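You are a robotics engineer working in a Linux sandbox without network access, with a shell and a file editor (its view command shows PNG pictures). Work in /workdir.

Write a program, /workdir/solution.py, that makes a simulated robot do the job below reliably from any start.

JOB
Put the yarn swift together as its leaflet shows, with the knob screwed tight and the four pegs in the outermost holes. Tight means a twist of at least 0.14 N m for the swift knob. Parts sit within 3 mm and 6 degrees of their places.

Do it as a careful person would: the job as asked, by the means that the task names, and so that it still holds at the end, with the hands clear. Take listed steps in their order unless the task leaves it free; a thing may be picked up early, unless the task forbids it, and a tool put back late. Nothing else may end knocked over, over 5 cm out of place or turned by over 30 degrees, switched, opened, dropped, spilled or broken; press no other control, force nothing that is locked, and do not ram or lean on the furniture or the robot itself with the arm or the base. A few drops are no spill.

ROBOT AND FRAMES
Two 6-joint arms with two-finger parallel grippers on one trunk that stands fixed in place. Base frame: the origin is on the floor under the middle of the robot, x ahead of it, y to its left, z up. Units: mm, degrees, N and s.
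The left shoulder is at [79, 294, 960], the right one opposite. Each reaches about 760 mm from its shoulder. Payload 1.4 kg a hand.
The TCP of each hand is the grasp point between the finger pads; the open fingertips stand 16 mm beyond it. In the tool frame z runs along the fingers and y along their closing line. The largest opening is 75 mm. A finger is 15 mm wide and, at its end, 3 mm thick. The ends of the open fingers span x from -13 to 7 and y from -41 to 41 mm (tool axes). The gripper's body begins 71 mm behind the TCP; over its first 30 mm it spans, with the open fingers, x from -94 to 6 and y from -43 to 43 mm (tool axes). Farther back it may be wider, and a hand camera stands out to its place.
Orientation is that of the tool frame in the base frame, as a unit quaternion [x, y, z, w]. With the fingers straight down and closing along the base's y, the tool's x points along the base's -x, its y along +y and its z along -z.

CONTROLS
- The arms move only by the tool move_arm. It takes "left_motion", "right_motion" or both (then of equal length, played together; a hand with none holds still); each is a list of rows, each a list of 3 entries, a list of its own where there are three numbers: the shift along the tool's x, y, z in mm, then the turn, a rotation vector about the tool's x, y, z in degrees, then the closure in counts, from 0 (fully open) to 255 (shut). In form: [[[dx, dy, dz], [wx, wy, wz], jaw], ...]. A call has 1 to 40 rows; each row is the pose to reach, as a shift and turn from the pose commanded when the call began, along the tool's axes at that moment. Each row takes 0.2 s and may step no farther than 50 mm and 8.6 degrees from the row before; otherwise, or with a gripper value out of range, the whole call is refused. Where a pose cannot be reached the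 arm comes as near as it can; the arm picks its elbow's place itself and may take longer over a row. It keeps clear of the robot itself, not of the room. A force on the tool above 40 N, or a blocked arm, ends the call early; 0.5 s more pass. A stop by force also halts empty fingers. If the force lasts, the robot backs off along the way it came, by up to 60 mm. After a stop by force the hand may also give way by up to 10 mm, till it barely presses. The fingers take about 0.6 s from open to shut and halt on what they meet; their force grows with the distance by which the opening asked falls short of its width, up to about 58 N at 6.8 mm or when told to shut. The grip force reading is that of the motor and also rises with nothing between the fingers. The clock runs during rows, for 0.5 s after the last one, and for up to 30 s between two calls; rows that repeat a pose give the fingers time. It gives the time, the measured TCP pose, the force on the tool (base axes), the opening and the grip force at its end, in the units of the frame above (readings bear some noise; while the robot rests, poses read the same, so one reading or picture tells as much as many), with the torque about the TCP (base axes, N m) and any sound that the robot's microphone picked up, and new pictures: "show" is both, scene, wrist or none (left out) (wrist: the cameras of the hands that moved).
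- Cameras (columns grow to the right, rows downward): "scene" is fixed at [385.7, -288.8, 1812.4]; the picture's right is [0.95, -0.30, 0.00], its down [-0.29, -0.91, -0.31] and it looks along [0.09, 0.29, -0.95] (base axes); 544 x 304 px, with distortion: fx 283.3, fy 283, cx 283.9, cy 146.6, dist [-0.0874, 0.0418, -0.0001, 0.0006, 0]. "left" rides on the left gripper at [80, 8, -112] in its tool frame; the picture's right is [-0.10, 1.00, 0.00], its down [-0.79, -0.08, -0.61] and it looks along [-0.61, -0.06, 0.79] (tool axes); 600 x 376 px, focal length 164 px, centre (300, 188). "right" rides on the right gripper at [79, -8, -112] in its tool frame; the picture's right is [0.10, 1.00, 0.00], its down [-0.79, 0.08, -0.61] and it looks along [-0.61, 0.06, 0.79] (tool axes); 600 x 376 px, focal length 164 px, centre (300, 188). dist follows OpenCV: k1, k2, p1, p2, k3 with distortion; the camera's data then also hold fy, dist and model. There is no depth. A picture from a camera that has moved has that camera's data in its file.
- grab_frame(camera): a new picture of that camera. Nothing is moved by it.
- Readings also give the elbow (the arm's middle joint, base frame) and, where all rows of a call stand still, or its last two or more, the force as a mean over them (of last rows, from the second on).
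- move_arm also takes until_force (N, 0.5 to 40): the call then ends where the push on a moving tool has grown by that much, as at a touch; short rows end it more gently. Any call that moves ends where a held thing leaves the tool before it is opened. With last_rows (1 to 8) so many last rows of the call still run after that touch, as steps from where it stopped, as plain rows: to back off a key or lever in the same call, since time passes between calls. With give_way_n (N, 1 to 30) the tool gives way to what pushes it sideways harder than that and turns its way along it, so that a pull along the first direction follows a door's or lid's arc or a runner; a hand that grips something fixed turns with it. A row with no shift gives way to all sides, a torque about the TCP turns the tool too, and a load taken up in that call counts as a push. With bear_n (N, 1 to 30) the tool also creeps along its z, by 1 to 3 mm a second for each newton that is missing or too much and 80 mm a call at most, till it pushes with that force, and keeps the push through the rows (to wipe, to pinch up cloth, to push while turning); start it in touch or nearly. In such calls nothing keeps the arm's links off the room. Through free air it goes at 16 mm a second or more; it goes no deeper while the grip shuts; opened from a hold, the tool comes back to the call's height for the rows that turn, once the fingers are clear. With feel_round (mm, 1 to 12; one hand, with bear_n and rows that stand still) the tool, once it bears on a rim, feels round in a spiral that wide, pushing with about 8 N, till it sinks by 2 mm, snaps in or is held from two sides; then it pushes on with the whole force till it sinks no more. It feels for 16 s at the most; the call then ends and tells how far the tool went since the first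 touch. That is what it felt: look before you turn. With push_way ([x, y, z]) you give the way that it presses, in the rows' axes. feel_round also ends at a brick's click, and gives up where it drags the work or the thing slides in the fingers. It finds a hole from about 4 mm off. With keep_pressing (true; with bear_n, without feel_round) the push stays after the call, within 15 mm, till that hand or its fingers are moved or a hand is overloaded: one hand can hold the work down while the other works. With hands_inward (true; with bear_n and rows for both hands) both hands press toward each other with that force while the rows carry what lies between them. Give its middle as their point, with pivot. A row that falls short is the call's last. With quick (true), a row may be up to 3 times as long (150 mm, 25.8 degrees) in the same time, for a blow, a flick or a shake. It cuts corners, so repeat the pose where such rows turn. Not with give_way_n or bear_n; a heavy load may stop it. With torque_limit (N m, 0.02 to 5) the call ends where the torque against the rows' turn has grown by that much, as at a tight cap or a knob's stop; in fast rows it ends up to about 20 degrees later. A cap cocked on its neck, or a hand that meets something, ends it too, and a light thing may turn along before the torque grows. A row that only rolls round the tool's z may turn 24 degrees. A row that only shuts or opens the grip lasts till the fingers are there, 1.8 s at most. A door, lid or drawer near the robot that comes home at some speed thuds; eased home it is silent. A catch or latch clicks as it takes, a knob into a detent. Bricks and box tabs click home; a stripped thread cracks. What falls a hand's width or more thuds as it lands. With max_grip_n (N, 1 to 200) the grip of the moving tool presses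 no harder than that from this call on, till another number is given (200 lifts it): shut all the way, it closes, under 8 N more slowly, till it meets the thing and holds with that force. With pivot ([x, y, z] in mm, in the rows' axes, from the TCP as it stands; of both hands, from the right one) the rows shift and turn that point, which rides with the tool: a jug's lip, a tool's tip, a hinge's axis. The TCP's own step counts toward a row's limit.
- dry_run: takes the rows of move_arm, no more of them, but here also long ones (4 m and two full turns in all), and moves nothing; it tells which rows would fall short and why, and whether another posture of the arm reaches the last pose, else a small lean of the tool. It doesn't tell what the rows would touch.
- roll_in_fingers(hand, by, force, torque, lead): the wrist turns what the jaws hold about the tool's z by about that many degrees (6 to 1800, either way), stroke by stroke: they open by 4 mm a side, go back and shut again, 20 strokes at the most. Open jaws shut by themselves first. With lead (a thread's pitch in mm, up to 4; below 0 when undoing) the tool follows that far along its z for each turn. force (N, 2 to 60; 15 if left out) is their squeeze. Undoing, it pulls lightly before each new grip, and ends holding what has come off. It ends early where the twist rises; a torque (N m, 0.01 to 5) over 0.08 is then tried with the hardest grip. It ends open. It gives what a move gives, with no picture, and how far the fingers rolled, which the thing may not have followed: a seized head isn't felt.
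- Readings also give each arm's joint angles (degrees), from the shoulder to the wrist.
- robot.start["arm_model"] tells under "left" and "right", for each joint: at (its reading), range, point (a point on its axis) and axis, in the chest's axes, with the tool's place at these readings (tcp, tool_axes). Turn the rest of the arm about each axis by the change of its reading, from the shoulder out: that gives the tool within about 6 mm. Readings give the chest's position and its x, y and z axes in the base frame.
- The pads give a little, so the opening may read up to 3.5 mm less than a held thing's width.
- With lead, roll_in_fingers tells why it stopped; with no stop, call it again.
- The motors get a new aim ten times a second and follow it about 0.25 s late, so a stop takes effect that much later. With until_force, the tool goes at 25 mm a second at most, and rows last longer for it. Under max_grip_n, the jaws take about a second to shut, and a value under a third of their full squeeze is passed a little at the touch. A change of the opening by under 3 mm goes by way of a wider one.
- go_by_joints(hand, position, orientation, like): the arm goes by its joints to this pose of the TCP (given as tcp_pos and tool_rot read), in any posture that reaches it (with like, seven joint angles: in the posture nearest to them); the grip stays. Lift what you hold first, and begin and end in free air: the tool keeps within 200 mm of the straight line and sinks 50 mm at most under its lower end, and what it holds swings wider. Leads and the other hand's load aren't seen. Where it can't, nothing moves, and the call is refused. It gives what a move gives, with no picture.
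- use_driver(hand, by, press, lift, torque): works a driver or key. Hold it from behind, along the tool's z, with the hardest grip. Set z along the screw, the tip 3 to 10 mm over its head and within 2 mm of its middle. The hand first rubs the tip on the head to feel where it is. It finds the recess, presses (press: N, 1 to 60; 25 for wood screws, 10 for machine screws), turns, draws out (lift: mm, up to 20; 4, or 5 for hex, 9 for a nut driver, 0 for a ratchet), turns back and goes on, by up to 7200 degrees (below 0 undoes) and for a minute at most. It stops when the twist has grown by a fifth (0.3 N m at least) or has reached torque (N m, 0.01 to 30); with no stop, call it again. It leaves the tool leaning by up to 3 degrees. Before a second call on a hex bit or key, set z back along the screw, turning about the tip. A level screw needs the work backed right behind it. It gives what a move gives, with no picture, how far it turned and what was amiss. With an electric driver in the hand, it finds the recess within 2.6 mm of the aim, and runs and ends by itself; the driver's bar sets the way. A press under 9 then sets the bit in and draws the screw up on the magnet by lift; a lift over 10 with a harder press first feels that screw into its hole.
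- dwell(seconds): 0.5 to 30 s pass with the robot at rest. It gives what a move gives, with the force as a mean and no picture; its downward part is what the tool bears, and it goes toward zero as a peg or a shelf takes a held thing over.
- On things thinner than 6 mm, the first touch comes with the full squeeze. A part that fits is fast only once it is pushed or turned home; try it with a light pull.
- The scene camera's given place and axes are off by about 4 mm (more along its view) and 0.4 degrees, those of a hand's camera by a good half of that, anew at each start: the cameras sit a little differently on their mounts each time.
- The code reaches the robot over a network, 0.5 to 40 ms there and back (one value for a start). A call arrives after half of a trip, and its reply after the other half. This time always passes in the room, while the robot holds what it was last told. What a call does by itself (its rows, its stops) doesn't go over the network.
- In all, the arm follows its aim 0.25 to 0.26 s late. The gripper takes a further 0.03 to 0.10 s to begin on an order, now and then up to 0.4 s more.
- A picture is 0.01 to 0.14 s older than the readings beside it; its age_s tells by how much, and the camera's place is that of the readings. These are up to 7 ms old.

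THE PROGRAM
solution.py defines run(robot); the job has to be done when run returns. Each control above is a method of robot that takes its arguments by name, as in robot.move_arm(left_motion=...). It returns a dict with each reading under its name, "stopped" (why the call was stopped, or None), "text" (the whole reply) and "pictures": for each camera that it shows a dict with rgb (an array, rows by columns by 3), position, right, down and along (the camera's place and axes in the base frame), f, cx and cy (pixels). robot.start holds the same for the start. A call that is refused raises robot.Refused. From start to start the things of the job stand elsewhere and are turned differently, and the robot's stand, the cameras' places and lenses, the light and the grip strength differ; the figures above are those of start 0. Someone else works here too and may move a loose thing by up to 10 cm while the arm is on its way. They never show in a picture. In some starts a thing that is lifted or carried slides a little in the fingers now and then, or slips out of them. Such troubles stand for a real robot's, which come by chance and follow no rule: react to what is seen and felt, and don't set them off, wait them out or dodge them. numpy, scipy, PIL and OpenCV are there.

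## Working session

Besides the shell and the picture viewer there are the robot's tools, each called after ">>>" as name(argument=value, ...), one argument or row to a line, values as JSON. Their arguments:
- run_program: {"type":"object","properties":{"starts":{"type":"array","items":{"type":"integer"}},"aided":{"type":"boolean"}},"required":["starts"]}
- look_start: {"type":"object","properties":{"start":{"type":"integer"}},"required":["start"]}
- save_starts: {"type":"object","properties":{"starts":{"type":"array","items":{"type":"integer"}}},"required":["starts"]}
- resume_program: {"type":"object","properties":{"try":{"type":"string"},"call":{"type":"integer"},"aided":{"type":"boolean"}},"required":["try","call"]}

Start 0 reads:
t: 0.0
left_tcp_pos: [347.9, 186.0, 970.8]
left_tool_rot: [0.002, 1.0, -0.005, 0.001]
left_wrist_force: [-0.1, -0.3, 0.1]
left_torque: [0.04, 0.03, -0.01]
left_width: 74.9
left_grip_force: 0.0
left_joint angles: [18.7, 17.0, 0.0, 87.0, 75.6, 89.5, 18.5]
left_elbow: [152.0, 268.9, 1211.9]
right_tcp_pos: [268.4, -459.2, 992.9]
right_tool_rot: [0.005, 1.0, -0.006, 0.002]
right_wrist_force: [0.5, -0.2, -0.4]
right_torque: [0.01, 0.02, 0.02]
right_width: 74.9
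right_grip_force: 0.1
right_joint angles: [-32.0, 5.3, 0.0, 96.1, 78.1, 90.5, -31.4]
right_elbow: [98.1, -324.1, 1223.0]
chest position: [0.1, -0.0, 960.1]
chest axes: [[1.0, -0.0004, 0.0], [0.0004, 1.0, 0.0], [0.0, 0.0, 1.0]]
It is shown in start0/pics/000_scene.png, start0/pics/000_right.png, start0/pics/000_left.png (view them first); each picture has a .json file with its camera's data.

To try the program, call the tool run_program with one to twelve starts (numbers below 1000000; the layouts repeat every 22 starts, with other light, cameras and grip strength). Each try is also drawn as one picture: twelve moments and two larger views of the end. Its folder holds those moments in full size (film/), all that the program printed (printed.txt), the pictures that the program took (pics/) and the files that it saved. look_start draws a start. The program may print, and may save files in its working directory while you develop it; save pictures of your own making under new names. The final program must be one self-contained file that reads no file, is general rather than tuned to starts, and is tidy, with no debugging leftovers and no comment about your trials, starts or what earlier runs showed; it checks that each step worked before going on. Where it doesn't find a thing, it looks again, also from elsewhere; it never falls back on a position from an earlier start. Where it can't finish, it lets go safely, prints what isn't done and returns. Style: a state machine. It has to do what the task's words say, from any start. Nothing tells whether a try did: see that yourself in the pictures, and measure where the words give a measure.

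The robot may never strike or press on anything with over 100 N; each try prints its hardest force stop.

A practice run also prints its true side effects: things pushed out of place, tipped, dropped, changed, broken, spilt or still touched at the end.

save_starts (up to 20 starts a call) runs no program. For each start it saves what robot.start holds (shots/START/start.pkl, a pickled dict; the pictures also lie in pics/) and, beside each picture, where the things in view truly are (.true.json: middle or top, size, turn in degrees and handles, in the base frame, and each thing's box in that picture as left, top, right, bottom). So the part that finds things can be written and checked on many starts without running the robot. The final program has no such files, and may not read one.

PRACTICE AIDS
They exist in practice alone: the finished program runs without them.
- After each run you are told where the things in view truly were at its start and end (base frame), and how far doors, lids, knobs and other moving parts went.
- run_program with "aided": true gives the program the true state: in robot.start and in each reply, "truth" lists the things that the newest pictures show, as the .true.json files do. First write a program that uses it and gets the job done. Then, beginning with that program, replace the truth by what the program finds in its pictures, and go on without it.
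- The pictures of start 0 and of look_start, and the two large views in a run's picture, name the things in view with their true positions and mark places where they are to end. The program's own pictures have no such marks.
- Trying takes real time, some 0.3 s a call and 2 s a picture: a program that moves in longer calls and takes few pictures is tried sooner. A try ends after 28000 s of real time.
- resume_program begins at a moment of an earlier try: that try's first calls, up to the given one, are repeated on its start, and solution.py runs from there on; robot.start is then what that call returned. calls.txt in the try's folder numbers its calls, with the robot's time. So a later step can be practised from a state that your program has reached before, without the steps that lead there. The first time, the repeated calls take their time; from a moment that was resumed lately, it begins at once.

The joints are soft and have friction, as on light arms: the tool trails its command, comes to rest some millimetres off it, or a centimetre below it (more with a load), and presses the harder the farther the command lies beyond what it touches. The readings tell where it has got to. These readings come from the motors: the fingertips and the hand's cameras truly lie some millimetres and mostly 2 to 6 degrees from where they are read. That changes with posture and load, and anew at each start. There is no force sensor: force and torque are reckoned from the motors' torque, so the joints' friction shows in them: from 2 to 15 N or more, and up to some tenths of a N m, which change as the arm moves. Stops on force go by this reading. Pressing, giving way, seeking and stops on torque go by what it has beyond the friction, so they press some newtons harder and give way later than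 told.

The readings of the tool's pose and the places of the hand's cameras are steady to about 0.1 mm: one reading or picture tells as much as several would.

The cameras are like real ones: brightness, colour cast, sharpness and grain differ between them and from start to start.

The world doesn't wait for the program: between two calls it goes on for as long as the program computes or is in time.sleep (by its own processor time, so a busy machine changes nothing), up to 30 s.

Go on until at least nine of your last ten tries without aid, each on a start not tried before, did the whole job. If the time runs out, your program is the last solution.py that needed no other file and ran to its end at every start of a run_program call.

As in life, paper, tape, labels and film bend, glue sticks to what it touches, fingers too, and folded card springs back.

```bash
cd /workdir; ls -laR . | head -50; cat start0/pics/*.json; nproc; free -g; python3 -c "import cv2, numpy, scipy; print(cv2.__version__, numpy.__version__, scipy.__version__)"
```

```text
.:
total 16
drwxr-xr-x  4 agent agent 4096 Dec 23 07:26 .
drwxr-xr-x 22 root  root  4096 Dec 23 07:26 ..
drwxr-xr-x  2 agent agent 4096 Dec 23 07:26 pics
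drwxr-xr-x  3 agent agent 4096 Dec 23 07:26 start0

./pics:
total 8
drwxr-xr-x 2 agent agent 4096 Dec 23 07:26 .
drwxr-xr-x 4 agent agent 4096 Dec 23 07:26 ..

./start0:
total 12
drwxr-xr-x 3 agent agent 4096 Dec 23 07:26 .
drwxr-xr-x 4 agent agent 4096 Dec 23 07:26 ..
drwxr-xr-x 2 agent agent 4096 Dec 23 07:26 pics

./start0/pics:
total 936
drwxr-xr-x 2 agent agent   4096 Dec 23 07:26 .
drwxr-xr-x 3 agent agent   4096 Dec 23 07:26 ..
-rw-r--r-- 1 agent agent    197 Jan  1  1970 000_left.json
-rw-r--r-- 1 agent agent 346432 Jan  1  1970 000_left.png
-rw-r--r-- 1 agent agent    197 Jan  1  1970 000_right.json
-rw-r--r-- 1 agent agent 334627 Jan  1  1970 000_right.png
-rw-r--r-- 1 agent agent    276 Jan  1  1970 000_scene.json
-rw-r--r-- 1 agent agent 252575 Jan  1  1970 000_scene.png
{"position": [267.4, 194.8, 1082.0], "right": [0.1027, 0.9946, -0.0114], "down": [0.7853, -0.0741, 0.6146], "along": [0.6105, -0.072, -0.7887], "f": 163.5, "cx": 300.0, "cy": 188.0, "age_s": 0.041}{"position": [188.6, -464.2, 1103.8], "right": [-0.0855, 0.9962, -0.0138], "down": [0.7868, 0.076, 0.6126], "along": [0.6113, 0.0416, -0.7904], "f": 163.5, "cx": 300.0, "cy": 188.0, "age_s": 0.035}{"position": [385.7, -288.8, 1812.4], "right": [0.9541, -0.2995, 0.0], "down": [-0.2852, -0.9085, -0.3053], "along": [0.0915, 0.2913, -0.9522], "f": 283.3, "cx": 283.9, "cy": 146.6, "fy": 283.0, "dist": [-0.0874, 0.0418, -0.0001, 0.0006, 0], "model": "radial", "age_s": 0.086}2
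               total        used        free      shared  buff/cache   available
Mem:               3           0           3           0           0           3
Swap:              0           0           0
4.12.0 2.3.5 1.16.1
```

View /workdir/start0/pics/000_scene.png

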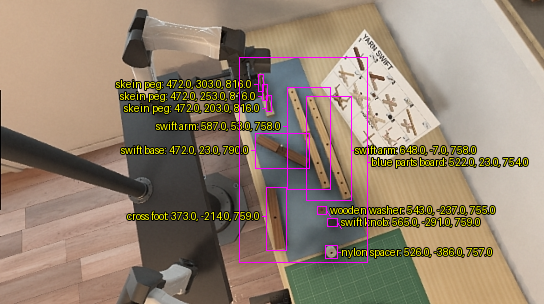

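View /workdir/start0/pics/000_right.png

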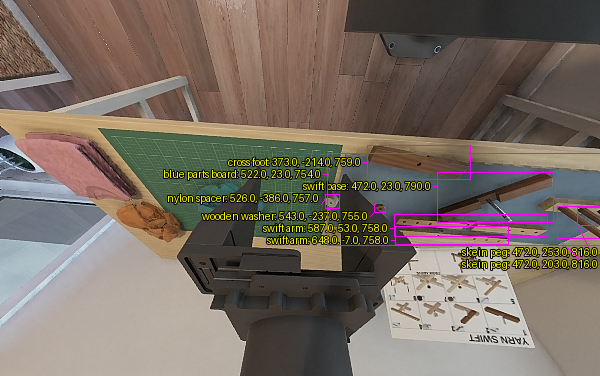

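View /workdir/start0/pics/000_left.png

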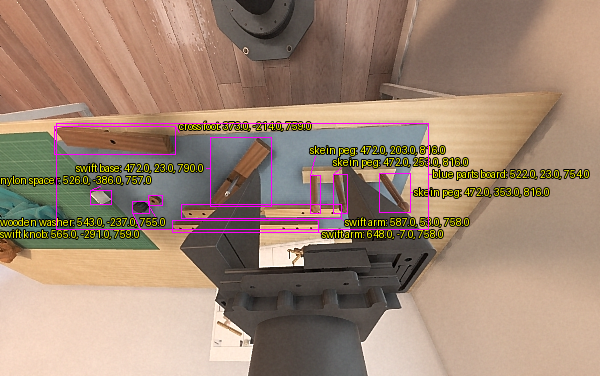

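>>> save_starts(
  starts=[0,1,2,3,4,5,6,7,8,9,10,11,12,13,14,15,16,17,18,19],
)

```text
shots/0: start.pkl, pics/000_scene.true.json, pics/000_right.true.json, pics/000_left.true.json
shots/1: start.pkl, pics/000_scene.true.json, pics/000_right.true.json, pics/000_left.true.json
shots/2: start.pkl, pics/000_scene.true.json, pics/000_right.true.json, pics/000_left.true.json
shots/3: start.pkl, pics/000_scene.true.json, pics/000_right.true.json, pics/000_left.true.json
shots/4: start.pkl, pics/000_scene.true.json, pics/000_right.true.json, pics/000_left.true.json
shots/5: start.pkl, pics/000_scene.true.json, pics/000_right.true.json, pics/000_left.true.json
shots/6: start.pkl, pics/000_scene.true.json, pics/000_right.true.json, pics/000_left.true.json
shots/7: start.pkl, pics/000_scene.true.json, pics/000_right.true.json, pics/000_left.true.json
shots/8: start.pkl, pics/000_scene.true.json, pics/000_right.true.json, pics/000_left.true.json
shots/9: start.pkl, pics/000_scene.true.json, pics/000_right.true.json, pics/000_left.true.json
shots/10: start.pkl, pics/000_scene.true.json, pics/000_right.true.json, pics/000_left.true.json
shots/11: start.pkl, pics/000_scene.true.json, pics/000_right.true.json, pics/000_left.true.json
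shots/12: start.pkl, pics/000_scene.true.json, pics/000_right.true.json, pics/000_left.true.json
shots/13: start.pkl, pics/000_scene.true.json, pics/000_right.true.json, pics/000_left.true.json
shots/14: start.pkl, pics/000_scene.true.json, pics/000_right.true.json, pics/000_left.true.json
shots/15: start.pkl, pics/000_scene.true.json, pics/000_right.true.json, pics/000_left.true.json
shots/16: start.pkl, pics/000_scene.true.json, pics/000_right.true.json, pics/000_left.true.json
shots/17: start.pkl, pics/000_scene.true.json, pics/000_right.true.json, pics/000_left.true.json
shots/18: start.pkl, pics/000_scene.true.json, pics/000_right.true.json, pics/000_left.true.json
shots/19: start.pkl, pics/000_scene.true.json, pics/000_right.true.json, pics/000_left.true.json
```

>>> look_start(
  start=1,
)

```text
t: 0.0
left_tcp_pos: [299.2, 398.5, 966.5]
left_tool_rot: [-0.002, 1.0, 0.006, -0.006]
left_wrist_force: [-0.1, -0.4, 0.5]
left_torque: [0.02, -0.01, 0.01]
left_width: 74.9
left_grip_force: 0.1
left_joint angles: [-18.8, 6.5, 0.0, 100.9, 73.0, 90.8, -18.6]
left_elbow: [107.0, 316.0, 1221.9]
right_tcp_pos: [326.3, -223.8, 970.2]
right_tool_rot: [0.0, 1.0, 0.006, 0.005]
right_wrist_force: [0.2, 0.0, -0.1]
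right_torque: [0.01, 0.04, 0.02]
right_width: 74.9
right_grip_force: 0.1
right_joint angles: [13.5, 9.7, 0.0, 96.2, 73.4, 89.4, 13.6]
right_elbow: [122.9, -285.0, 1220.1]
chest position: [0.1, 0.1, 959.8]
chest axes: [[1.0, -0.0004, 0.0], [0.0004, 1.0, 0.0], [0.0, 0.0, 1.0]]
pictures: runs/002_start1/pics/000_scene.png, runs/002_start1/pics/000_right.png, runs/002_start1/pics/000_left.png
```

```bash
cd /workdir; ls . shots/0 shots/0/pics runs runs/*; cat shots/0/pics/000_scene.true.json; echo; python3 -c "
import pickle
d=pickle.load(open('shots/0/start.pkl','rb'))
for k,v in d.items():
    if k=='pictures':
        for c,p in v.items():
            print(c,{a:(b if a!='rgb' else b.shape) for a,b in p.items()})
    else: print(k,':',v)
"
```

```text
.:
pics
runs
shots
start0

runs:
002_start1

runs/002_start1:
pics

shots/0:
pics
start.pkl

shots/0/pics:
000_left.json
000_left.png
000_left.true.json
000_right.json
000_right.png
000_right.true.json
000_scene.json
000_scene.png
000_scene.true.json
{"time_s": 0.0, "things": [{"name": "cross foot", "centre": [373.0, -214.0, 759.0], "size": [220.0, 36.0, 20.0], "yaw": 83.0, "tilt": 0, "foot_top_z": [749.0, 769.0], "box": [266, 187, 286, 250]}, {"name": "nylon spacer", "centre": [526.0, -386.0, 757.0], "size": [36.0, 34.0, 22.0], "yaw": -2.0, "tilt": 26, "foot_top_z": [739.0, 775.0], "box": [325, 245, 337, 258]}, {"name": "wooden washer", "centre": [543.0, -237.0, 755.0], "size": [28.0, 27.0, 12.0], "yaw": 76.0, "tilt": 0, "foot_top_z": [749.0, 761.0], "box": [317, 206, 326, 214]}, {"name": "swift arm", "centre": [587.0, 53.0, 758.0], "size": [440.0, 30.0, 18.0], "yaw": -90.0, "tilt": 0, "foot_top_z": [749.0, 767.0], "box": [287, 87, 330, 189]}, {"name": "swift arm", "centre": [648.0, -7.0, 758.0], "size": [440.0, 30.0, 18.0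], "yaw": -90.0, "tilt": 180, "foot_top_z": [749.0, 767.0], "box": [306, 96, 351, 200]}, {"name": "skein peg", "centre": [472.0, 353.0, 816.0], "size": [18.0, 18.0, 126.0], "yaw": -90.0, "tilt": 0, "foot_top_z": [753.0, 879.0]}, {"name": "skein peg", "centre": [472.0, 303.0, 816.0], "size": [18.0, 18.0, 126.0], "yaw": -90.0, "tilt": 0, "foot_top_z": [753.0, 879.0], "box": [258, 74, 263, 91]}, {"name": "skein peg", "centre": [472.0, 253.0, 816.0], "size": [18.0, 18.0, 126.0], "yaw": -90.0, "tilt": 0, "foot_top_z": [753.0, 879.0], "box": [262, 84, 267, 100]}, {"name": "skein peg", "centre": [472.0, 203.0, 816.0], "size": [18.0, 18.0, 126.0], "yaw": -90.0, "tilt": 0, "foot_top_z": [753.0, 879.0], "box": [266, 95, 271, 111]}, {"name": "swift knob", "centre": [565.0, -291.0, 759.0], "size": [32.0, 32.0, 20.0], "yaw": -40.0, "tilt": 0, "foot_top_z": [749.0, 769.0], "box": [327, 218, 337, 226]}, {"name": "swift base", "centre": [472.0, 23.0, 790.0], "size": [220.0, 36.0, 82.0], "yaw": -45.0, "tilt": 0, "foot_top_z": [749.0, 831.0], "box": [255, 133, 309, 168]}, {"name": "blue parts board", "centre": [522.0, 23.0, 754.0], "size": [800.0, 300.0, 29.0], "yaw": -90.0, "tilt": 0, "foot_top_z": [740.0, 769.0], "box": [239, 57, 367, 262]}]}
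stopped : None
text : t: 0.0
left_tcp_pos: [347.9, 186.0, 970.8]
left_tool_rot: [0.002, 1.0, -0.005, 0.001]
left_wrist_force: [-0.1, -0.3, 0.1]
left_torque: [0.04, 0.03, -0.01]
left_width: 74.9
left_grip_force: 0.0
left_joint angles: [18.7, 17.0, 0.0, 87.0, 75.6, 89.5, 18.5]
left_elbow: [152.0, 268.9, 1211.9]
right_tcp_pos: [268.4, -459.2, 992.9]
right_tool_rot: [0.005, 1.0, -0.006, 0.002]
right_wrist_force: [0.5, -0.2, -0.4]
right_torque: [0.01, 0.02, 0.02]
right_width: 74.9
right_grip_force: 0.1
right_joint angles: [-32.0, 5.3, 0.0, 96.1, 78.1, 90.5, -31.4]
right_elbow: [98.1, -324.1, 1223.0]
chest position: [0.1, -0.0, 960.1]
chest axes: [[1.0, -0.0004, 0.0], [0.0004, 1.0, 0.0], [0.0, 0.0, 1.0]]
t : 0.0
left_tcp_pos : [347.9, 186.0, 970.8]
left_tool_rot : [0.002, 1.0, -0.005, 0.001]
left_wrist_force : [-0.1, -0.3, 0.1]
left_torque : [0.04, 0.03, -0.01]
left_width : 74.9
left_grip_force : 0.0
left_joint angles : [18.7, 17.0, 0.0, 87.0, 75.6, 89.5, 18.5]
left_elbow : [152.0, 268.9, 1211.9]
right_tcp_pos : [268.4, -459.2, 992.9]
right_tool_rot : [0.005, 1.0, -0.006, 0.002]
right_wrist_force : [0.5, -0.2, -0.4]
right_torque : [0.01, 0.02, 0.02]
right_width : 74.9
right_grip_force : 0.1
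right_joint angles : [-32.0, 5.3, 0.0, 96.1, 78.1, 90.5, -31.4]
right_elbow : [98.1, -324.1, 1223.0]
chest position : [0.1, -0.0, 960.1]
chest axes : [[1.0, -0.0004, 0.0], [0.0004, 1.0, 0.0], [0.0, 0.0, 1.0]]
scene {'position': array([ 385.7, -288.8, 1812.4]), 'right': array([ 0.9541, -0.2995,  0.    ]), 'down': array([-0.2852, -0.9085, -0.3053]), 'along': array([ 0.0915,  0.2913, -0.9522]), 'f': 283.3, 'cx': 283.9, 'cy': 146.6, 'fy': 283.0, 'dist': array([-0.0874,  0.0418, -0.0001,  0.0006,  0.    ]), 'model': 'radial', 'age_s': 0.086, 'rgb': (304, 544, 3)}
right {'position': array([ 188.6, -464.2, 1103.8]), 'right': array([-0.0855,  0.9962, -0.0138]), 'down': array([0.7868, 0.076 , 0.6126]), 'along': array([ 0.6113,  0.0416, -0.7904]), 'f': 163.5, 'cx': 300.0, 'cy': 188.0, 'age_s': 0.035, 'rgb': (376, 600, 3)}
left {'position': array([ 267.4,  194.8, 1082. ]), 'right': array([ 0.1027,  0.9946, -0.0114]), 'down': array([ 0.7853, -0.0741,  0.6146]), 'along': array([ 0.6105, -0.072 , -0.7887]), 'f': 163.5, 'cx': 300.0, 'cy': 188.0, 'age_s': 0.041, 'rgb': (376, 600, 3)}
arm_model : {'left': {'at': [18.7, 17.05, 0.0, 87.02, 75.61, 89.48, 18.5], 'range': [[-148.0, 173.0], [-88.0, 118.0], [0.0, 0.0], [2.0, 175.0], [-88.0, 88.0], [2.0, 178.0], [-118.0, 118.0]], 'point': [[60.0, 300.0, -40.9], [78.9, 293.6, 0.0], [78.9, 293.6, 0.0], [152.2, 268.8, 252.4], [391.2, 187.9, 251.1], [429.0, 175.1, 177.3], [391.7, 187.4, 141.8]], 'axis': [[0.0, 0.0, -1.0], [0.3206, 0.9472, 0.0], [0.0, 0.0, 0.0], [0.3206, 0.9472, 0.0], [0.3206, 0.9472, 0.0], [0.9472, -0.3206, 0.0058], [-0.0025, 0.0105, 0.9999]], 'slides': [False, False, False, False, False, False, False], 'tcp': [348.0, 186.2, 10.7], 'tool_axes': [[-1.0, 0.0035, -0.0026], [0.0035, 0.9999, -0.0105], [0.0025, -0.0105, -0.9999]]}, 'right':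 {'at': [-31.97, 5.33, 0.0, 96.1, 78.06, 90.53, -31.39], 'range': [[-148.0, 173.0], [-88.0, 118.0], [0.0, 0.0], [2.0, 175.0], [-88.0, 88.0], [2.0, 178.0], [-118.0, 118.0]], 'point': [[60.0, -300.0, -40.9], [77.0, -310.6, 0.0], [77.0, -310.6, 0.0], [97.8, -323.5, 262.9], [311.6, -457.0, 273.1], [345.6, -478.3, 199.5], [312.2, -457.8, 163.8]], 'axis': [[0.0, 0.0, 1.0], [0.5294, 0.8483, 0.0], [0.0, 0.0, 0.0], [0.5294, 0.8483, 0.0], [0.5294, 0.8483, 0.0], [-0.8483, 0.5294, -0.0089], [0.0026, -0.0126, -0.9999]], 'slides': [False, False, False, False, False, False, False], 'tcp': [268.6, -459.0, 32.7], 'tool_axes': [[-0.9999, 0.0101, -0.0028], [0.0102, 0.9999, -0.0126], [0.0026, -0.0126, -0.9999]]}}
```

View /workdir/runs/002_start1/pics/000_scene.png

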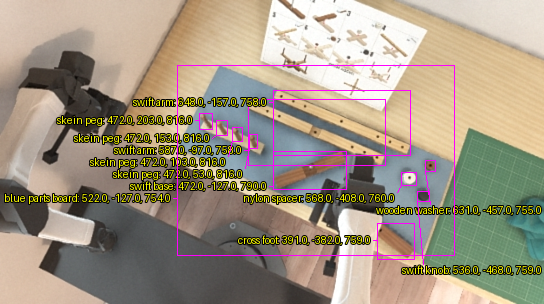

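```bash
cd /workdir; mkdir -p dev v; cat > dev/ov.py <<'E'
import pickle, numpy as np, cv2, json
ims=[]
for s in range(20):
    d=pickle.load(open(f'shots/{s}/start.pkl','rb'))
    p=d['pictures']['scene']
    im=p['rgb'][:,:,::-1].copy()
    print(s, im.shape, p['position'], p['along'], p['f'], d['left_tcp_pos'], d['right_tcp_pos'], d['chest position'], d['chest axes'][0], d['pictures']['left']['f'],d['pictures']['left']['rgb'].shape)
    im=cv2.resize(im,(544,304))
    cv2.putText(im,str(s),(5,25),0,0.9,(0,0,255),2)
    ims.append(im)
for k in range(2):
    rows=[np.hstack((ims[10*k:10*k+10]+[ims[0]*0]*2)[i*3:i*3+3]) for i in range(4)]
    cv2.imwrite(f'v/ov{k}.png',np.vstack(rows))
for s in range(20):
    T={}
    print('--',s)
    for c in ('scene','left','right'):
        for t in json.load(open(f'shots/{s}/pics/000_{c}.true.json'))['things']:
            T[(t['name'],tuple(t['centre']))]=t
    print('; '.join(f"{t['name'].split()[-1]} {[int(x) for x in t['centre']]} y{int(t['yaw'])} t{t['tilt']}" for k,t in sorted(T.items())))
E
python3 dev/ov.py
```

```text
0 (304, 544, 3) [ 385.7 -288.8 1812.4] [ 0.0915  0.2913 -0.9522] 283.3 [347.9, 186.0, 970.8] [268.4, -459.2, 992.9] [0.1, -0.0, 960.1] [1.0, -0.0004, 0.0] 163.5 (376, 600, 3)
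1 (304, 544, 3) [ 293.4 -127.1 1858.7] [ 0.1889  0.0805 -0.9787] 371.0 [299.2, 398.5, 966.5] [326.3, -223.8, 970.2] [0.1, 0.1, 959.8] [1.0, -0.0004, 0.0] 163.5 (376, 600, 3)
2 (304, 544, 3) [ 437.2 -729.  1610.5] [ 0.031   0.6228 -0.7818] 255.6 [274.9, 451.6, 998.5] [296.0, -158.2, 1014.5] [0.2, 0.1, 959.9] [1.0, -0.0004, 0.0] 163.5 (376, 600, 3)
3 (304, 544, 3) [ 292.1 -940.4 1440.4] [ 0.1648  0.7444 -0.6471] 265.5 [299.2, 397.5, 968.2] [208.2, -517.3, 968.9] [0.0, 0.1, 960.1] [1.0, -0.0004, 0.0] 163.5 (376, 600, 3)
4 (304, 544, 3) [ 173.8 -155.8 1840.9] [ 0.2004  0.1578 -0.9669] 243.5 [287.5, 424.5, 969.2] [232.2, -497.9, 968.9] [-0.0, -0.0, 960.2] [1.0, -0.0004, 0.0] 163.5 (376, 600, 3)
5 (304, 544, 3) [ 286.4   40.3 1902.7] [ 0.0997 -0.0545 -0.9935] 313.5 [274.9, 447.9, 974.8] [308.3, -126.8, 995.1] [-0.0, 0.0, 959.8] [1.0, -0.0004, 0.0] 163.5 (376, 600, 3)
6 (304, 544, 3) [ -88.3 -997.4 2128.9] [ 0.3181  0.5742 -0.7544] 391.7 [276.9, 442.1, 969.7] [324.1, -221.9, 969.6] [-0.0, -0.0, 959.9] [1.0, -0.0004, 0.0] 163.5 (376, 600, 3)
7 (304, 544, 3) [ 385.5 -289.3 1807.5] [ 0.0748  0.2125 -0.9743] 224.1 [305.1, 135.4, 1004.3] [305.7, -130.9, 970.5] [-0.1, 0.2, 959.7] [1.0, -0.0004, 0.0] 163.5 (376, 600, 3)
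8 (304, 544, 3) [ 279.3  222.7 1808. ] [ 0.1342 -0.1781 -0.9748] 255.1 [288.0, 168.7, 1024.5] [271.0, -450.7, 999.0] [0.0, -0.1, 960.0] [1.0, -0.0004, 0.0] 163.5 (376, 600, 3)
9 (304, 544, 3) [ 159.2   99.  1823. ] [ 0.2815 -0.1097 -0.9533] 354.4 [285.8, 427.0, 993.7] [359.9, -247.3, 970.3] [-0.1, -0.1, 960.1] [1.0, -0.0004, 0.0] 163.5 (376, 600, 3)
10 (304, 544, 3) [ 323.6 -123.2 1836. ] [ 0.038   0.1239 -0.9916] 265.7 [282.1, 431.7, 967.1] [340.3, -200.3, 970.0] [-0.1, -0.1, 960.0] [1.0, -0.0004, 0.0] 163.5 (376, 600, 3)
11 (304, 544, 3) [  85.1 -191.4 2162.3] [ 0.2401  0.2154 -0.9466] 386.6 [252.3, 477.3, 1017.7] [312.3, -116.7, 970.5] [-0.0, 0.0, 959.9] [1.0, -0.0004, 0.0] 163.5 (376, 600, 3)
12 (304, 544, 3) [ 297.6 -183.2 1834.6] [ 0.1358  0.1224 -0.9832] 362.2 [293.2, 417.1, 1009.9] [340.6, -198.6, 969.8] [-0.0, 0.0, 959.9] [1.0, -0.0004, 0.0] 163.5 (376, 600, 3)
13 (304, 544, 3) [ 202.   143.4 1843.8] [ 0.2001 -0.1938 -0.9604] 325.5 [271.2, 457.7, 968.7] [258.6, -471.8, 969.0] [0.0, 0.0, 959.9] [1.0, -0.0004, 0.0] 163.5 (376, 600, 3)
14 (304, 544, 3) [ 161.5  122.2 2220.4] [ 0.188  -0.1447 -0.9714] 391.7 [281.2, 436.7, 969.0] [242.5, -485.9, 968.4] [0.1, 0.0, 960.1] [1.0, 0.0, 0.0] 163.5 (376, 600, 3)
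15 (304, 544, 3) [ 207.4  114.  1856.3] [ 0.1632 -0.1699 -0.9719] 230.9 [272.3, 447.0, 968.1] [252.2, -478.6, 969.0] [0.1, -0.1, 959.8] [1.0, 0.0, 0.0] 163.5 (376, 600, 3)
16 (304, 544, 3) [ 133.1  100.  1836. ] [ 0.2804 -0.1095 -0.9536] 328.3 [254.2, 471.7, 1017.0] [270.0, -450.6, 966.9] [0.1, 0.0, 959.7] [1.0, -0.0004, 0.0] 163.5 (376, 600, 3)
17 (304, 544, 3) [ 299.5  107.4 1843.1] [ 0.1637 -0.1222 -0.9789] 276.0 [281.4, 432.9, 969.5] [341.6, -198.2, 970.5] [0.0, -0.0, 960.0] [1.0, -0.0004, 0.0] 163.5 (376, 600, 3)
18 (304, 544, 3) [ 251.5 -105.6 1863. ] [ 0.0927  0.1221 -0.9882] 238.6 [252.1, 480.6, 968.8] [272.6, -447.9, 1004.9] [0.1, -0.1, 960.1] [1.0, -0.0004, 0.0] 163.5 (376, 600, 3)
19 (304, 544, 3) [ 154.1 -259.1 1830.3] [ 0.2501  0.1599 -0.9549] 310.2 [295.1, 410.2, 967.9] [278.9, -182.8, 1015.3] [-0.2, 0.1, 959.9] [1.0, -0.0004, 0.0] 163.5 (376, 600, 3)
-- 0
board [522, 23, 754] y-90 t0; foot [373, -214, 759] y83 t0; spacer [526, -386, 757] y-2 t26; peg [472, 203, 816] y-90 t0; peg [472, 253, 816] y-90 t0; peg [472, 303, 816] y-90 t0; peg [472, 353, 816] y-90 t0; arm [587, 53, 758] y-90 t0; arm [648, -7, 758] y-90 t180; base [472, 23, 790] y-45 t0; knob [565, -291, 759] y-40 t0; washer [543, -237, 755] y76 t0
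-- 1
board [522, -127, 754] y-90 t0; foot [391, -382, 759] y-104 t0; spacer [568, -408, 760] y27 t0; peg [472, 53, 816] y-90 t0; peg [472, 103, 816] y-90 t0; peg [472, 153, 816] y-90 t0; peg [472, 203, 816] y-90 t0; arm [587, -97, 758] y-90 t0; arm [648, -157, 758] y-90 t180; base [472, -127, 790] y-45 t0; knob [536, -468, 759] y136 t0; washer [631, -457, 755] y-116 t0
-- 2
board [572, -27, 754] y-90 t0; foot [472, -297, 759] y-90 t0; spacer [470, -486, 751] y75 t0; peg [522, 153, 816] y-90 t0; peg [522, 203, 816] y-90 t0; peg [522, 253, 816] y-90 t0; peg [522, 303, 816] y-90 t0; arm [637, 3, 758] y-90 t0; arm [698, -57, 758] y-90 t180; base [522, -27, 790] y-45 t0; knob [531, -154, 759] y151 t0; washer [407, -216, 746] y119 t0
-- 3
foot [458, -543, 757] y-151 t6; spacer [355, -417, 755] y-82 t17; peg [472, 53, 816] y-90 t0; peg [472, 103, 816] y-90 t0; peg [472, 153, 816] y-90 t0; peg [472, 203, 816] y-90 t0; arm [587, -97, 758] y-90 t0; arm [648, -157, 758] y-90 t180; knob [565, -433, 759] y-147 t0; washer [421, -265, 755] y82 t0
-- 4
foot [422, -347, 759] y-90 t0; spacer [582, -388, 760] y-171 t0; peg [472, 103, 816] y-90 t0; peg [472, 153, 816] y-90 t0; peg [472, 203, 816] y-90 t0; peg [472, 253, 816] y-90 t0; arm [587, -47, 758] y-90 t0; arm [648, -107, 758] y-90 t180; knob [496, -246, 759] y152 t0; washer [495, -312, 755] y-18 t0
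-- 5
board [522, 23, 754] y-90 t0; foot [482, -412, 757] y104 t4; spacer [513, -235, 760] y-76 t0; peg [472, 203, 816] y-90 t0; peg [472, 253, 816] y-90 t0; peg [472, 303, 816] y-90 t0; peg [472, 353, 816] y-90 t0; arm [587, 53, 758] y-90 t0; arm [648, -7, 758] y-90 t180; base [472, 23, 790] y-45 t0; knob [497, -102, 759] y-70 t0; washer [575, -328, 755] y143 t0
-- 6
board [522, -27, 754] y-90 t0; foot [422, -297, 759] y-90 t0; spacer [342, -322, 751] y-86 t0; peg [472, 153, 816] y-90 t0; peg [472, 203, 816] y-90 t0; peg [472, 253, 816] y-90 t0; peg [472, 303, 816] y-90 t0; arm [587, 3, 758] y-90 t0; arm [648, -57, 758] y-90 t180; base [472, -27, 790] y-45 t0; knob [570, -384, 759] y-77 t0; washer [579, -330, 755] y89 t0
-- 7
board [522, 23, 754] y-90 t0; foot [462, -371, 758] y69 t4; spacer [574, -412, 751] y-111 t0; peg [472, 203, 816] y-90 t0; peg [472, 253, 816] y-90 t0; peg [472, 303, 816] y-90 t0; peg [472, 353, 816] y-90 t0; arm [587, 53, 758] y-90 t0; arm [648, -7, 758] y-90 t180; base [472, 23, 790] y-45 t0; knob [558, -296, 759] y-128 t0; washer [367, -299, 753] y-62 t43
-- 8
board [522, 73, 754] y-90 t0; foot [444, -266, 759] y-66 t0; spacer [531, -93, 760] y86 t0; peg [472, 253, 816] y-90 t0; peg [472, 303, 816] y-90 t0; peg [472, 353, 816] y-90 t0; peg [472, 403, 816] y-90 t0; arm [587, 103, 758] y-90 t0; arm [648, 43, 758] y-90 t180; base [472, 73, 790] y-45 t0; knob [579, -153, 759] y-6 t0; washer [558, -292, 755] y-14 t0
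-- 9
board [522, -77, 754] y-90 t0; foot [362, -384, 757] y-83 t13; spacer [459, -328, 760] y30 t0; peg [472, 103, 816] y-90 t0; peg [472, 153, 816] y-90 t0; peg [472, 203, 816] y-90 t0; peg [472, 253, 816] y-90 t0; arm [587, -47, 758] y-90 t0; arm [648, -107, 758] y-90 t180; base [472, -77, 790] y-45 t0; knob [535, -218, 759] y-65 t0; washer [350, -200, 746] y112 t0
-- 10
board [522, -77, 754] y-90 t0; foot [422, -347, 759] y-90 t0; spacer [557, -306, 760] y114 t0; peg [472, 103, 816] y-90 t0; peg [472, 153, 816] y-90 t0; peg [472, 203, 816] y-90 t0; peg [472, 253, 816] y-90 t0; arm [587, -47, 758] y-90 t0; arm [648, -107, 758] y-90 t180; base [472, -77, 790] y-45 t0; knob [531, -415, 759] y11 t0; washer [347, -174, 746] y-112 t0
-- 11
board [522, 73, 754] y-90 t0; foot [448, -322, 759] y-55 t1; spacer [577, -289, 760] y125 t0; peg [472, 253, 816] y-90 t0; peg [472, 303, 816] y-90 t0; peg [472, 353, 816] y-90 t0; peg [472, 403, 816] y-90 t0; arm [587, 103, 758] y-90 t0; arm [648, 43, 758] y-90 t180; base [472, 73, 790] y-45 t0; knob [637, -243, 759] y-115 t0; washer [579, -187, 755] y44 t0
-- 12
board [522, -77, 754] y-90 t0; foot [422, -347, 759] y-90 t0; spacer [486, -243, 760] y-90 t0; peg [472, 103, 816] y-90 t0; peg [472, 153, 816] y-90 t0; peg [472, 203, 816] y-90 t0; peg [472, 253, 816] y-90 t0; arm [587, -47, 758] y-90 t0; arm [648, -107, 758] y-90 t180; base [472, -77, 790] y-45 t0; knob [576, -432, 759] y-112 t0; washer [368, -399, 753] y-54 t44
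-- 13
foot [403, -267, 759] y-95 t0; spacer [627, -279, 760] y-108 t0; peg [472, 203, 816] y-90 t0; peg [472, 253, 816] y-90 t0; peg [472, 303, 816] y-90 t0; peg [472, 353, 816] y-90 t0; arm [587, 53, 758] y-90 t0; arm [648, -7, 758] y-90 t180; knob [591, -344, 759] y-149 t0; washer [477, -353, 755] y-117 t0
-- 14
foot [532, -306, 759] y13 t0; spacer [521, -225, 760] y-130 t0; peg [522, 153, 816] y-90 t0; peg [522, 203, 816] y-90 t0; peg [522, 253, 816] y-90 t0; peg [522, 303, 816] y-90 t0; arm [637, 3, 758] y-90 t0; arm [698, -57, 758] y-90 t180; knob [405, -198, 750] y160 t0; washer [548, -417, 755] y-84 t0
-- 15
foot [483, -397, 759] y95 t0; spacer [522, -179, 760] y97 t0; peg [522, 153, 816] y-90 t0; peg [522, 203, 816] y-90 t0; peg [522, 253, 816] y-90 t0; peg [522, 303, 816] y-90 t0; arm [637, 3, 758] y-90 t0; arm [698, -57, 758] y-90 t180; knob [638, -415, 759] y23 t0; washer [423, -149, 755] y-72 t0
-- 16
foot [422, -247, 759] y-90 t0; spacer [585, -221, 760] y-85 t0; peg [472, 203, 816] y-90 t0; peg [472, 253, 816] y-90 t0; peg [472, 303, 816] y-90 t0; peg [472, 353, 816] y-90 t0; arm [587, 53, 758] y-90 t0; arm [648, -7, 758] y-90 t180; knob [623, -311, 759] y-87 t0; washer [525, -123, 755] y-11 t0
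-- 17
board [522, -77, 754] y-90 t0; foot [476, -322, 759] y-111 t0; spacer [355, -234, 755] y34 t17; peg [472, 103, 816] y-90 t0; peg [472, 153, 816] y-90 t0; peg [472, 203, 816] y-90 t0; peg [472, 253, 816] y-90 t0; arm [587, -47, 758] y-90 t0; arm [648, -107, 758] y-90 t180; base [472, -77, 790] y-45 t0; knob [577, -431, 759] y43 t0; washer [715, -241, 746] y-66 t0
-- 18
foot [448, -185, 759] y152 t0; spacer [474, -60, 760] y98 t0; peg [472, 253, 816] y-90 t0; peg [472, 303, 816] y-90 t0; peg [472, 353, 816] y-90 t0; peg [472, 403, 816] y-90 t0; arm [587, 103, 758] y-90 t0; arm [648, 43, 758] y-90 t180; knob [600, -174, 759] y82 t0; washer [478, -332, 753] y27 t47
-- 19
board [522, -77, 754] y-90 t0; foot [510, -511, 755] y161 t6; spacer [487, -413, 760] y62 t0; peg [472, 103, 816] y-90 t0; peg [472, 153, 816] y-90 t0; peg [472, 203, 816] y-90 t0; peg [472, 253, 816] y-90 t0; arm [587, -47, 758] y-90 t0; arm [648, -107, 758] y-90 t180; base [472, -77, 790] y-45 t0; knob [416, -310, 759] y94 t0; washer [598, -384, 755] y112 t0
```

View /workdir/v/ov0.png

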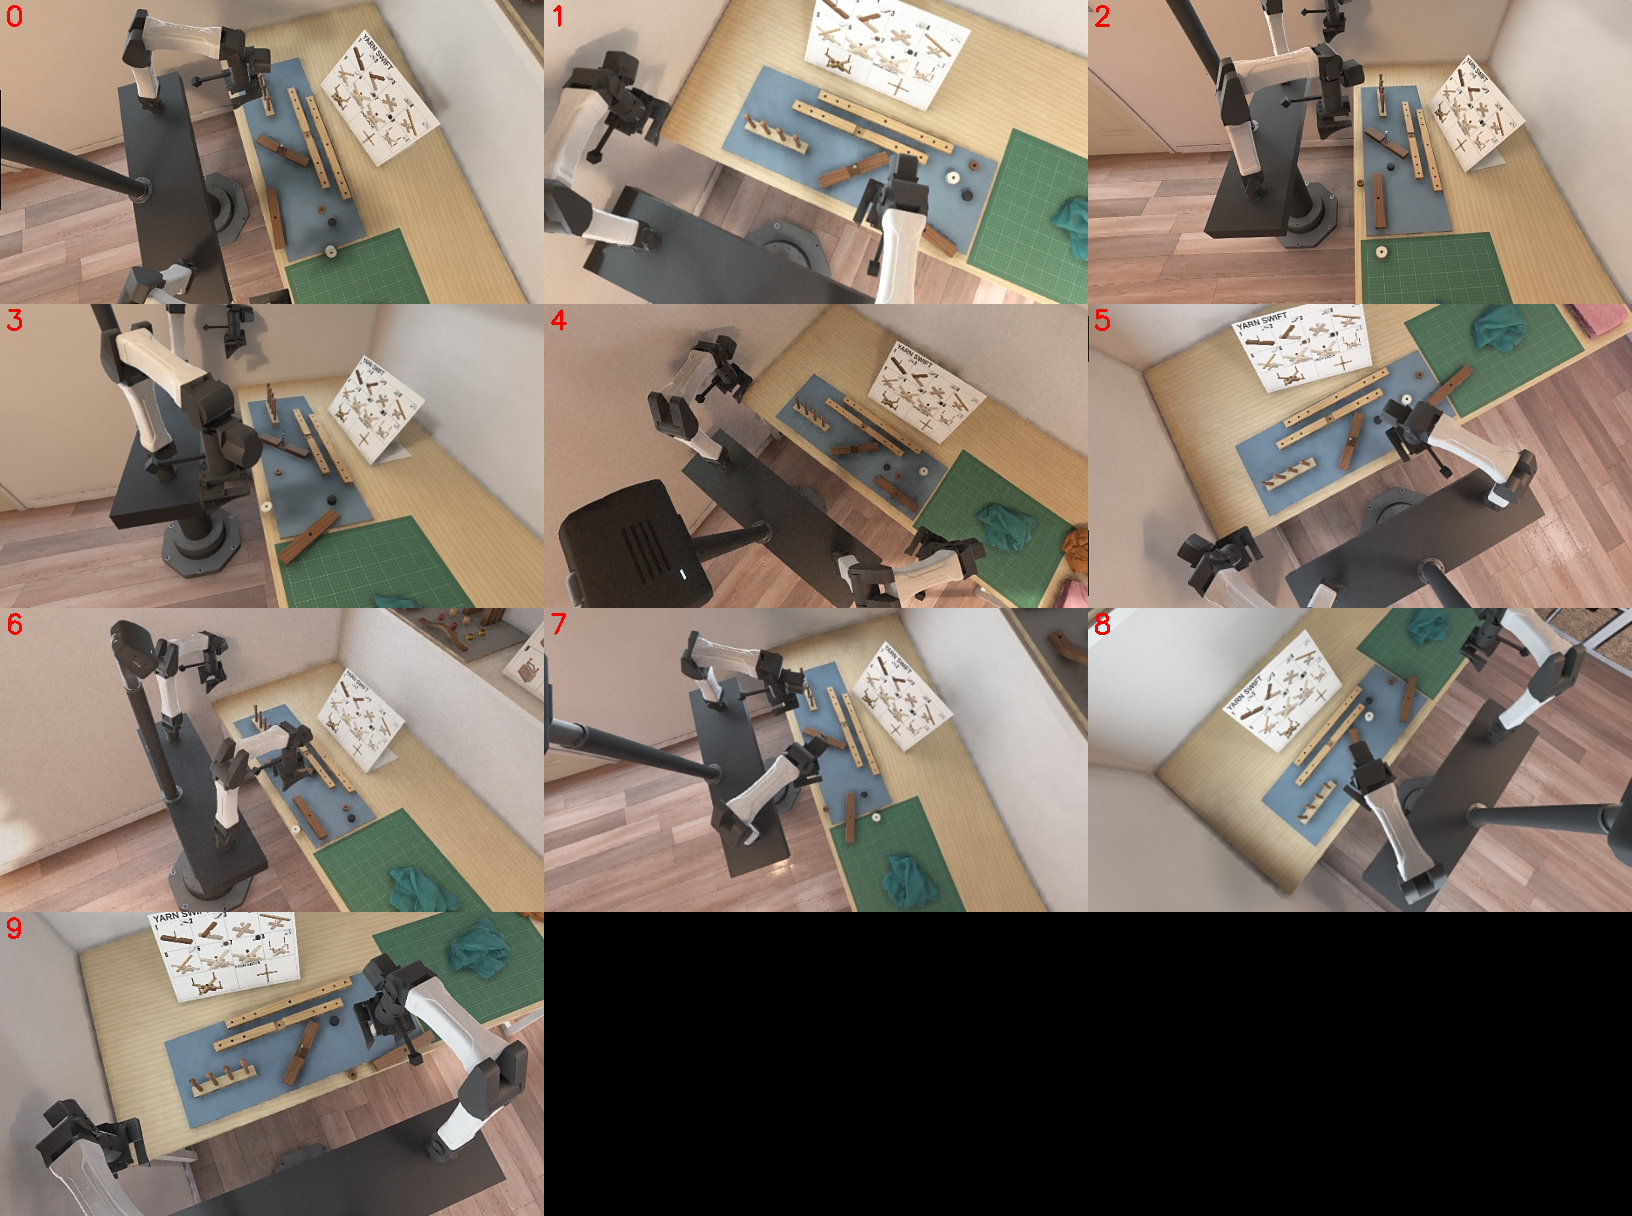

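View /workdir/v/ov1.png

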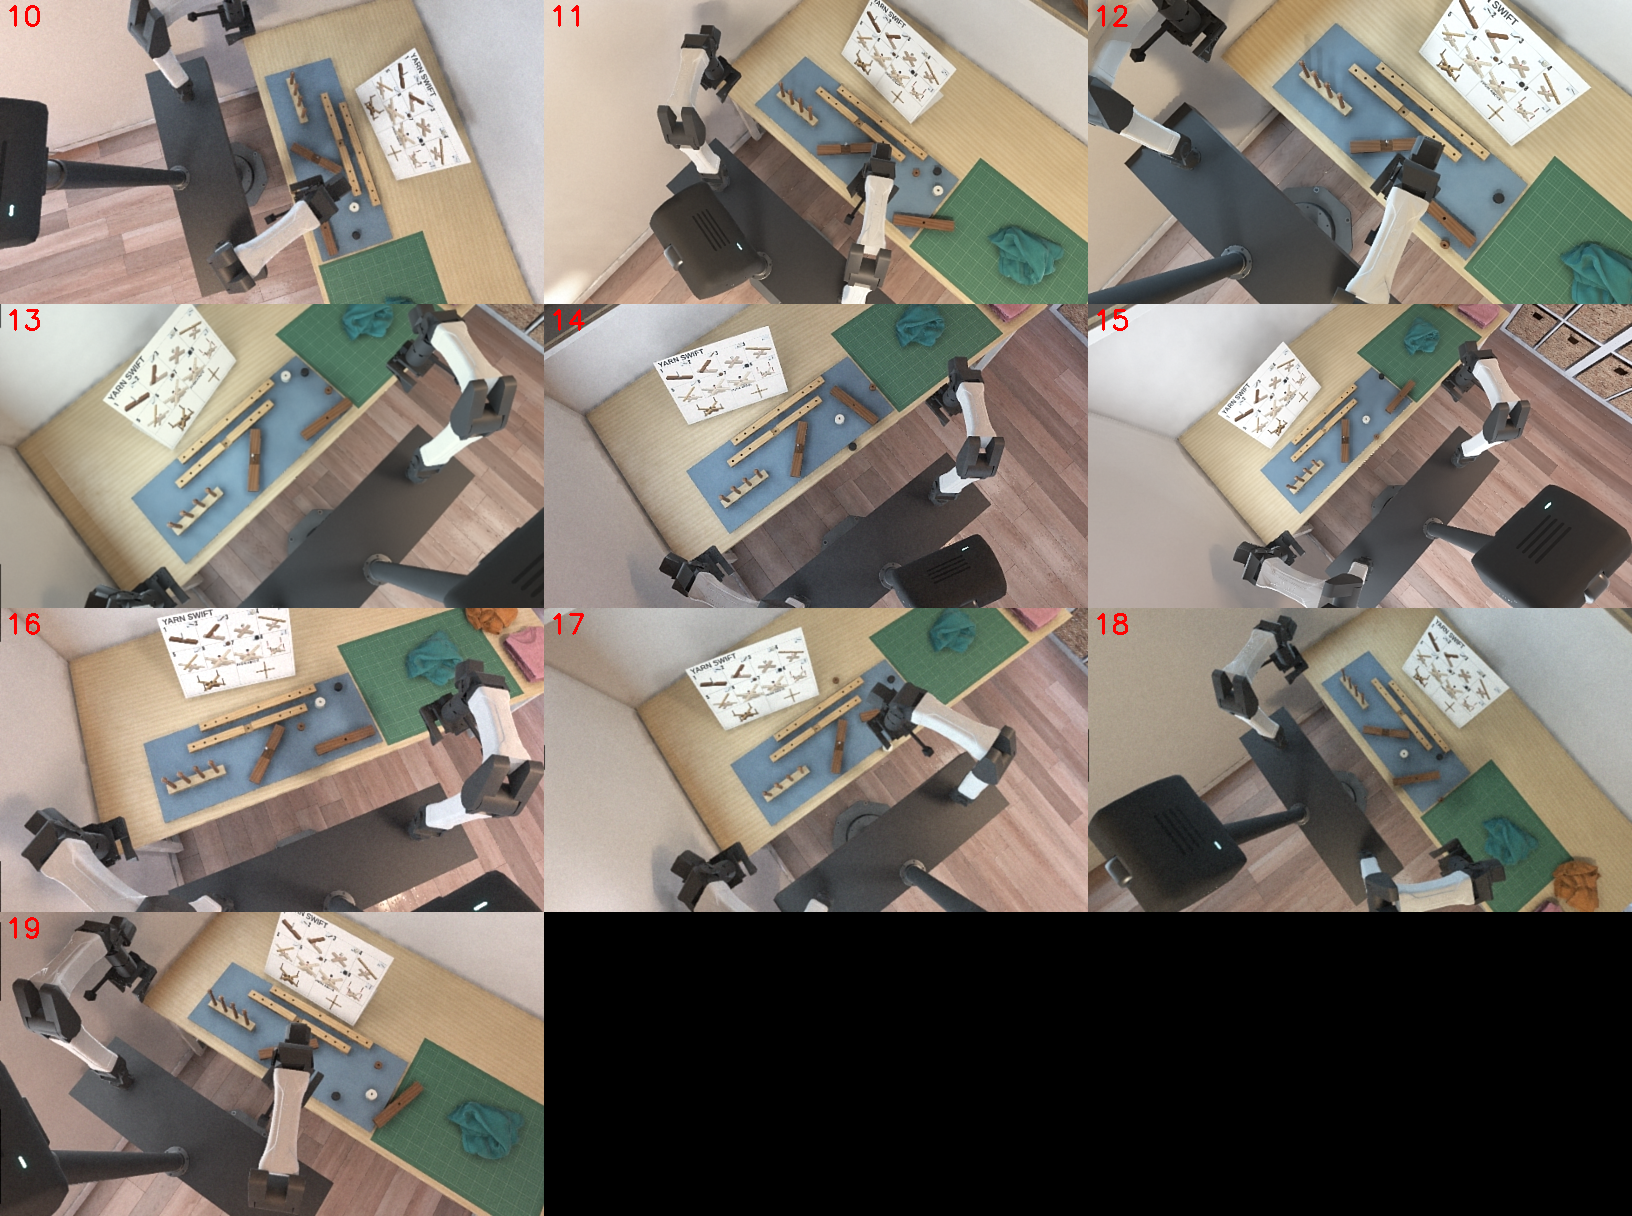

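```bash
cd /workdir; cat > dev/leaf.py <<'E'
import pickle, numpy as np, cv2
for s,box in ((1,(250,0,440,120)),(12,(320,0,520,150)),(16,(140,0,310,110))):
    d=pickle.load(open(f'shots/{s}/start.pkl','rb'))
    im=d['pictures']['scene']['rgb'][box[1]:box[3],box[0]:box[2],::-1]
    cv2.imwrite(f'v/leaf{s}.png',cv2.resize(im,None,fx=6,fy=6,interpolation=cv2.INTER_CUBIC))
def ray(p,u,v):
    K=np.array([[p['f'],0,p['cx']],[0,p.get('fy',p['f']),p['cy']],[0,0,1]])
    x,y=cv2.undistortPoints(np.array([[[u,v]]],float),K,p.get('dist',np.zeros(5)))[0,0]
    r=p['right']*x+p['down']*y+p['along']; return p['position'],r/np.linalg.norm(r)
def tri(rs):
    A=sum(np.eye(3)-np.outer(r,r) for o,r in rs); b=sum((np.eye(3)-np.outer(r,r))@o for o,r in rs); return np.linalg.solve(A,b)
P=lambda s: pickle.load(open(f'shots/{s}/start.pkl','rb'))['pictures']['scene']
a,b=P(0),P(16)
print(tri([ray(a,363,30),ray(b,157,2)]),tri([ray(a,321,70),ray(b,184,90)]),tri([ray(a,379,166),ray(b,297,73)]))
E
python3 dev/leaf.py
```

```text
[ 769.54896976  173.48557115 1185.91578605] [684.42099431 217.71624646 929.9803611 ] [ 762.95435616 -167.17959266  747.78804491]
```

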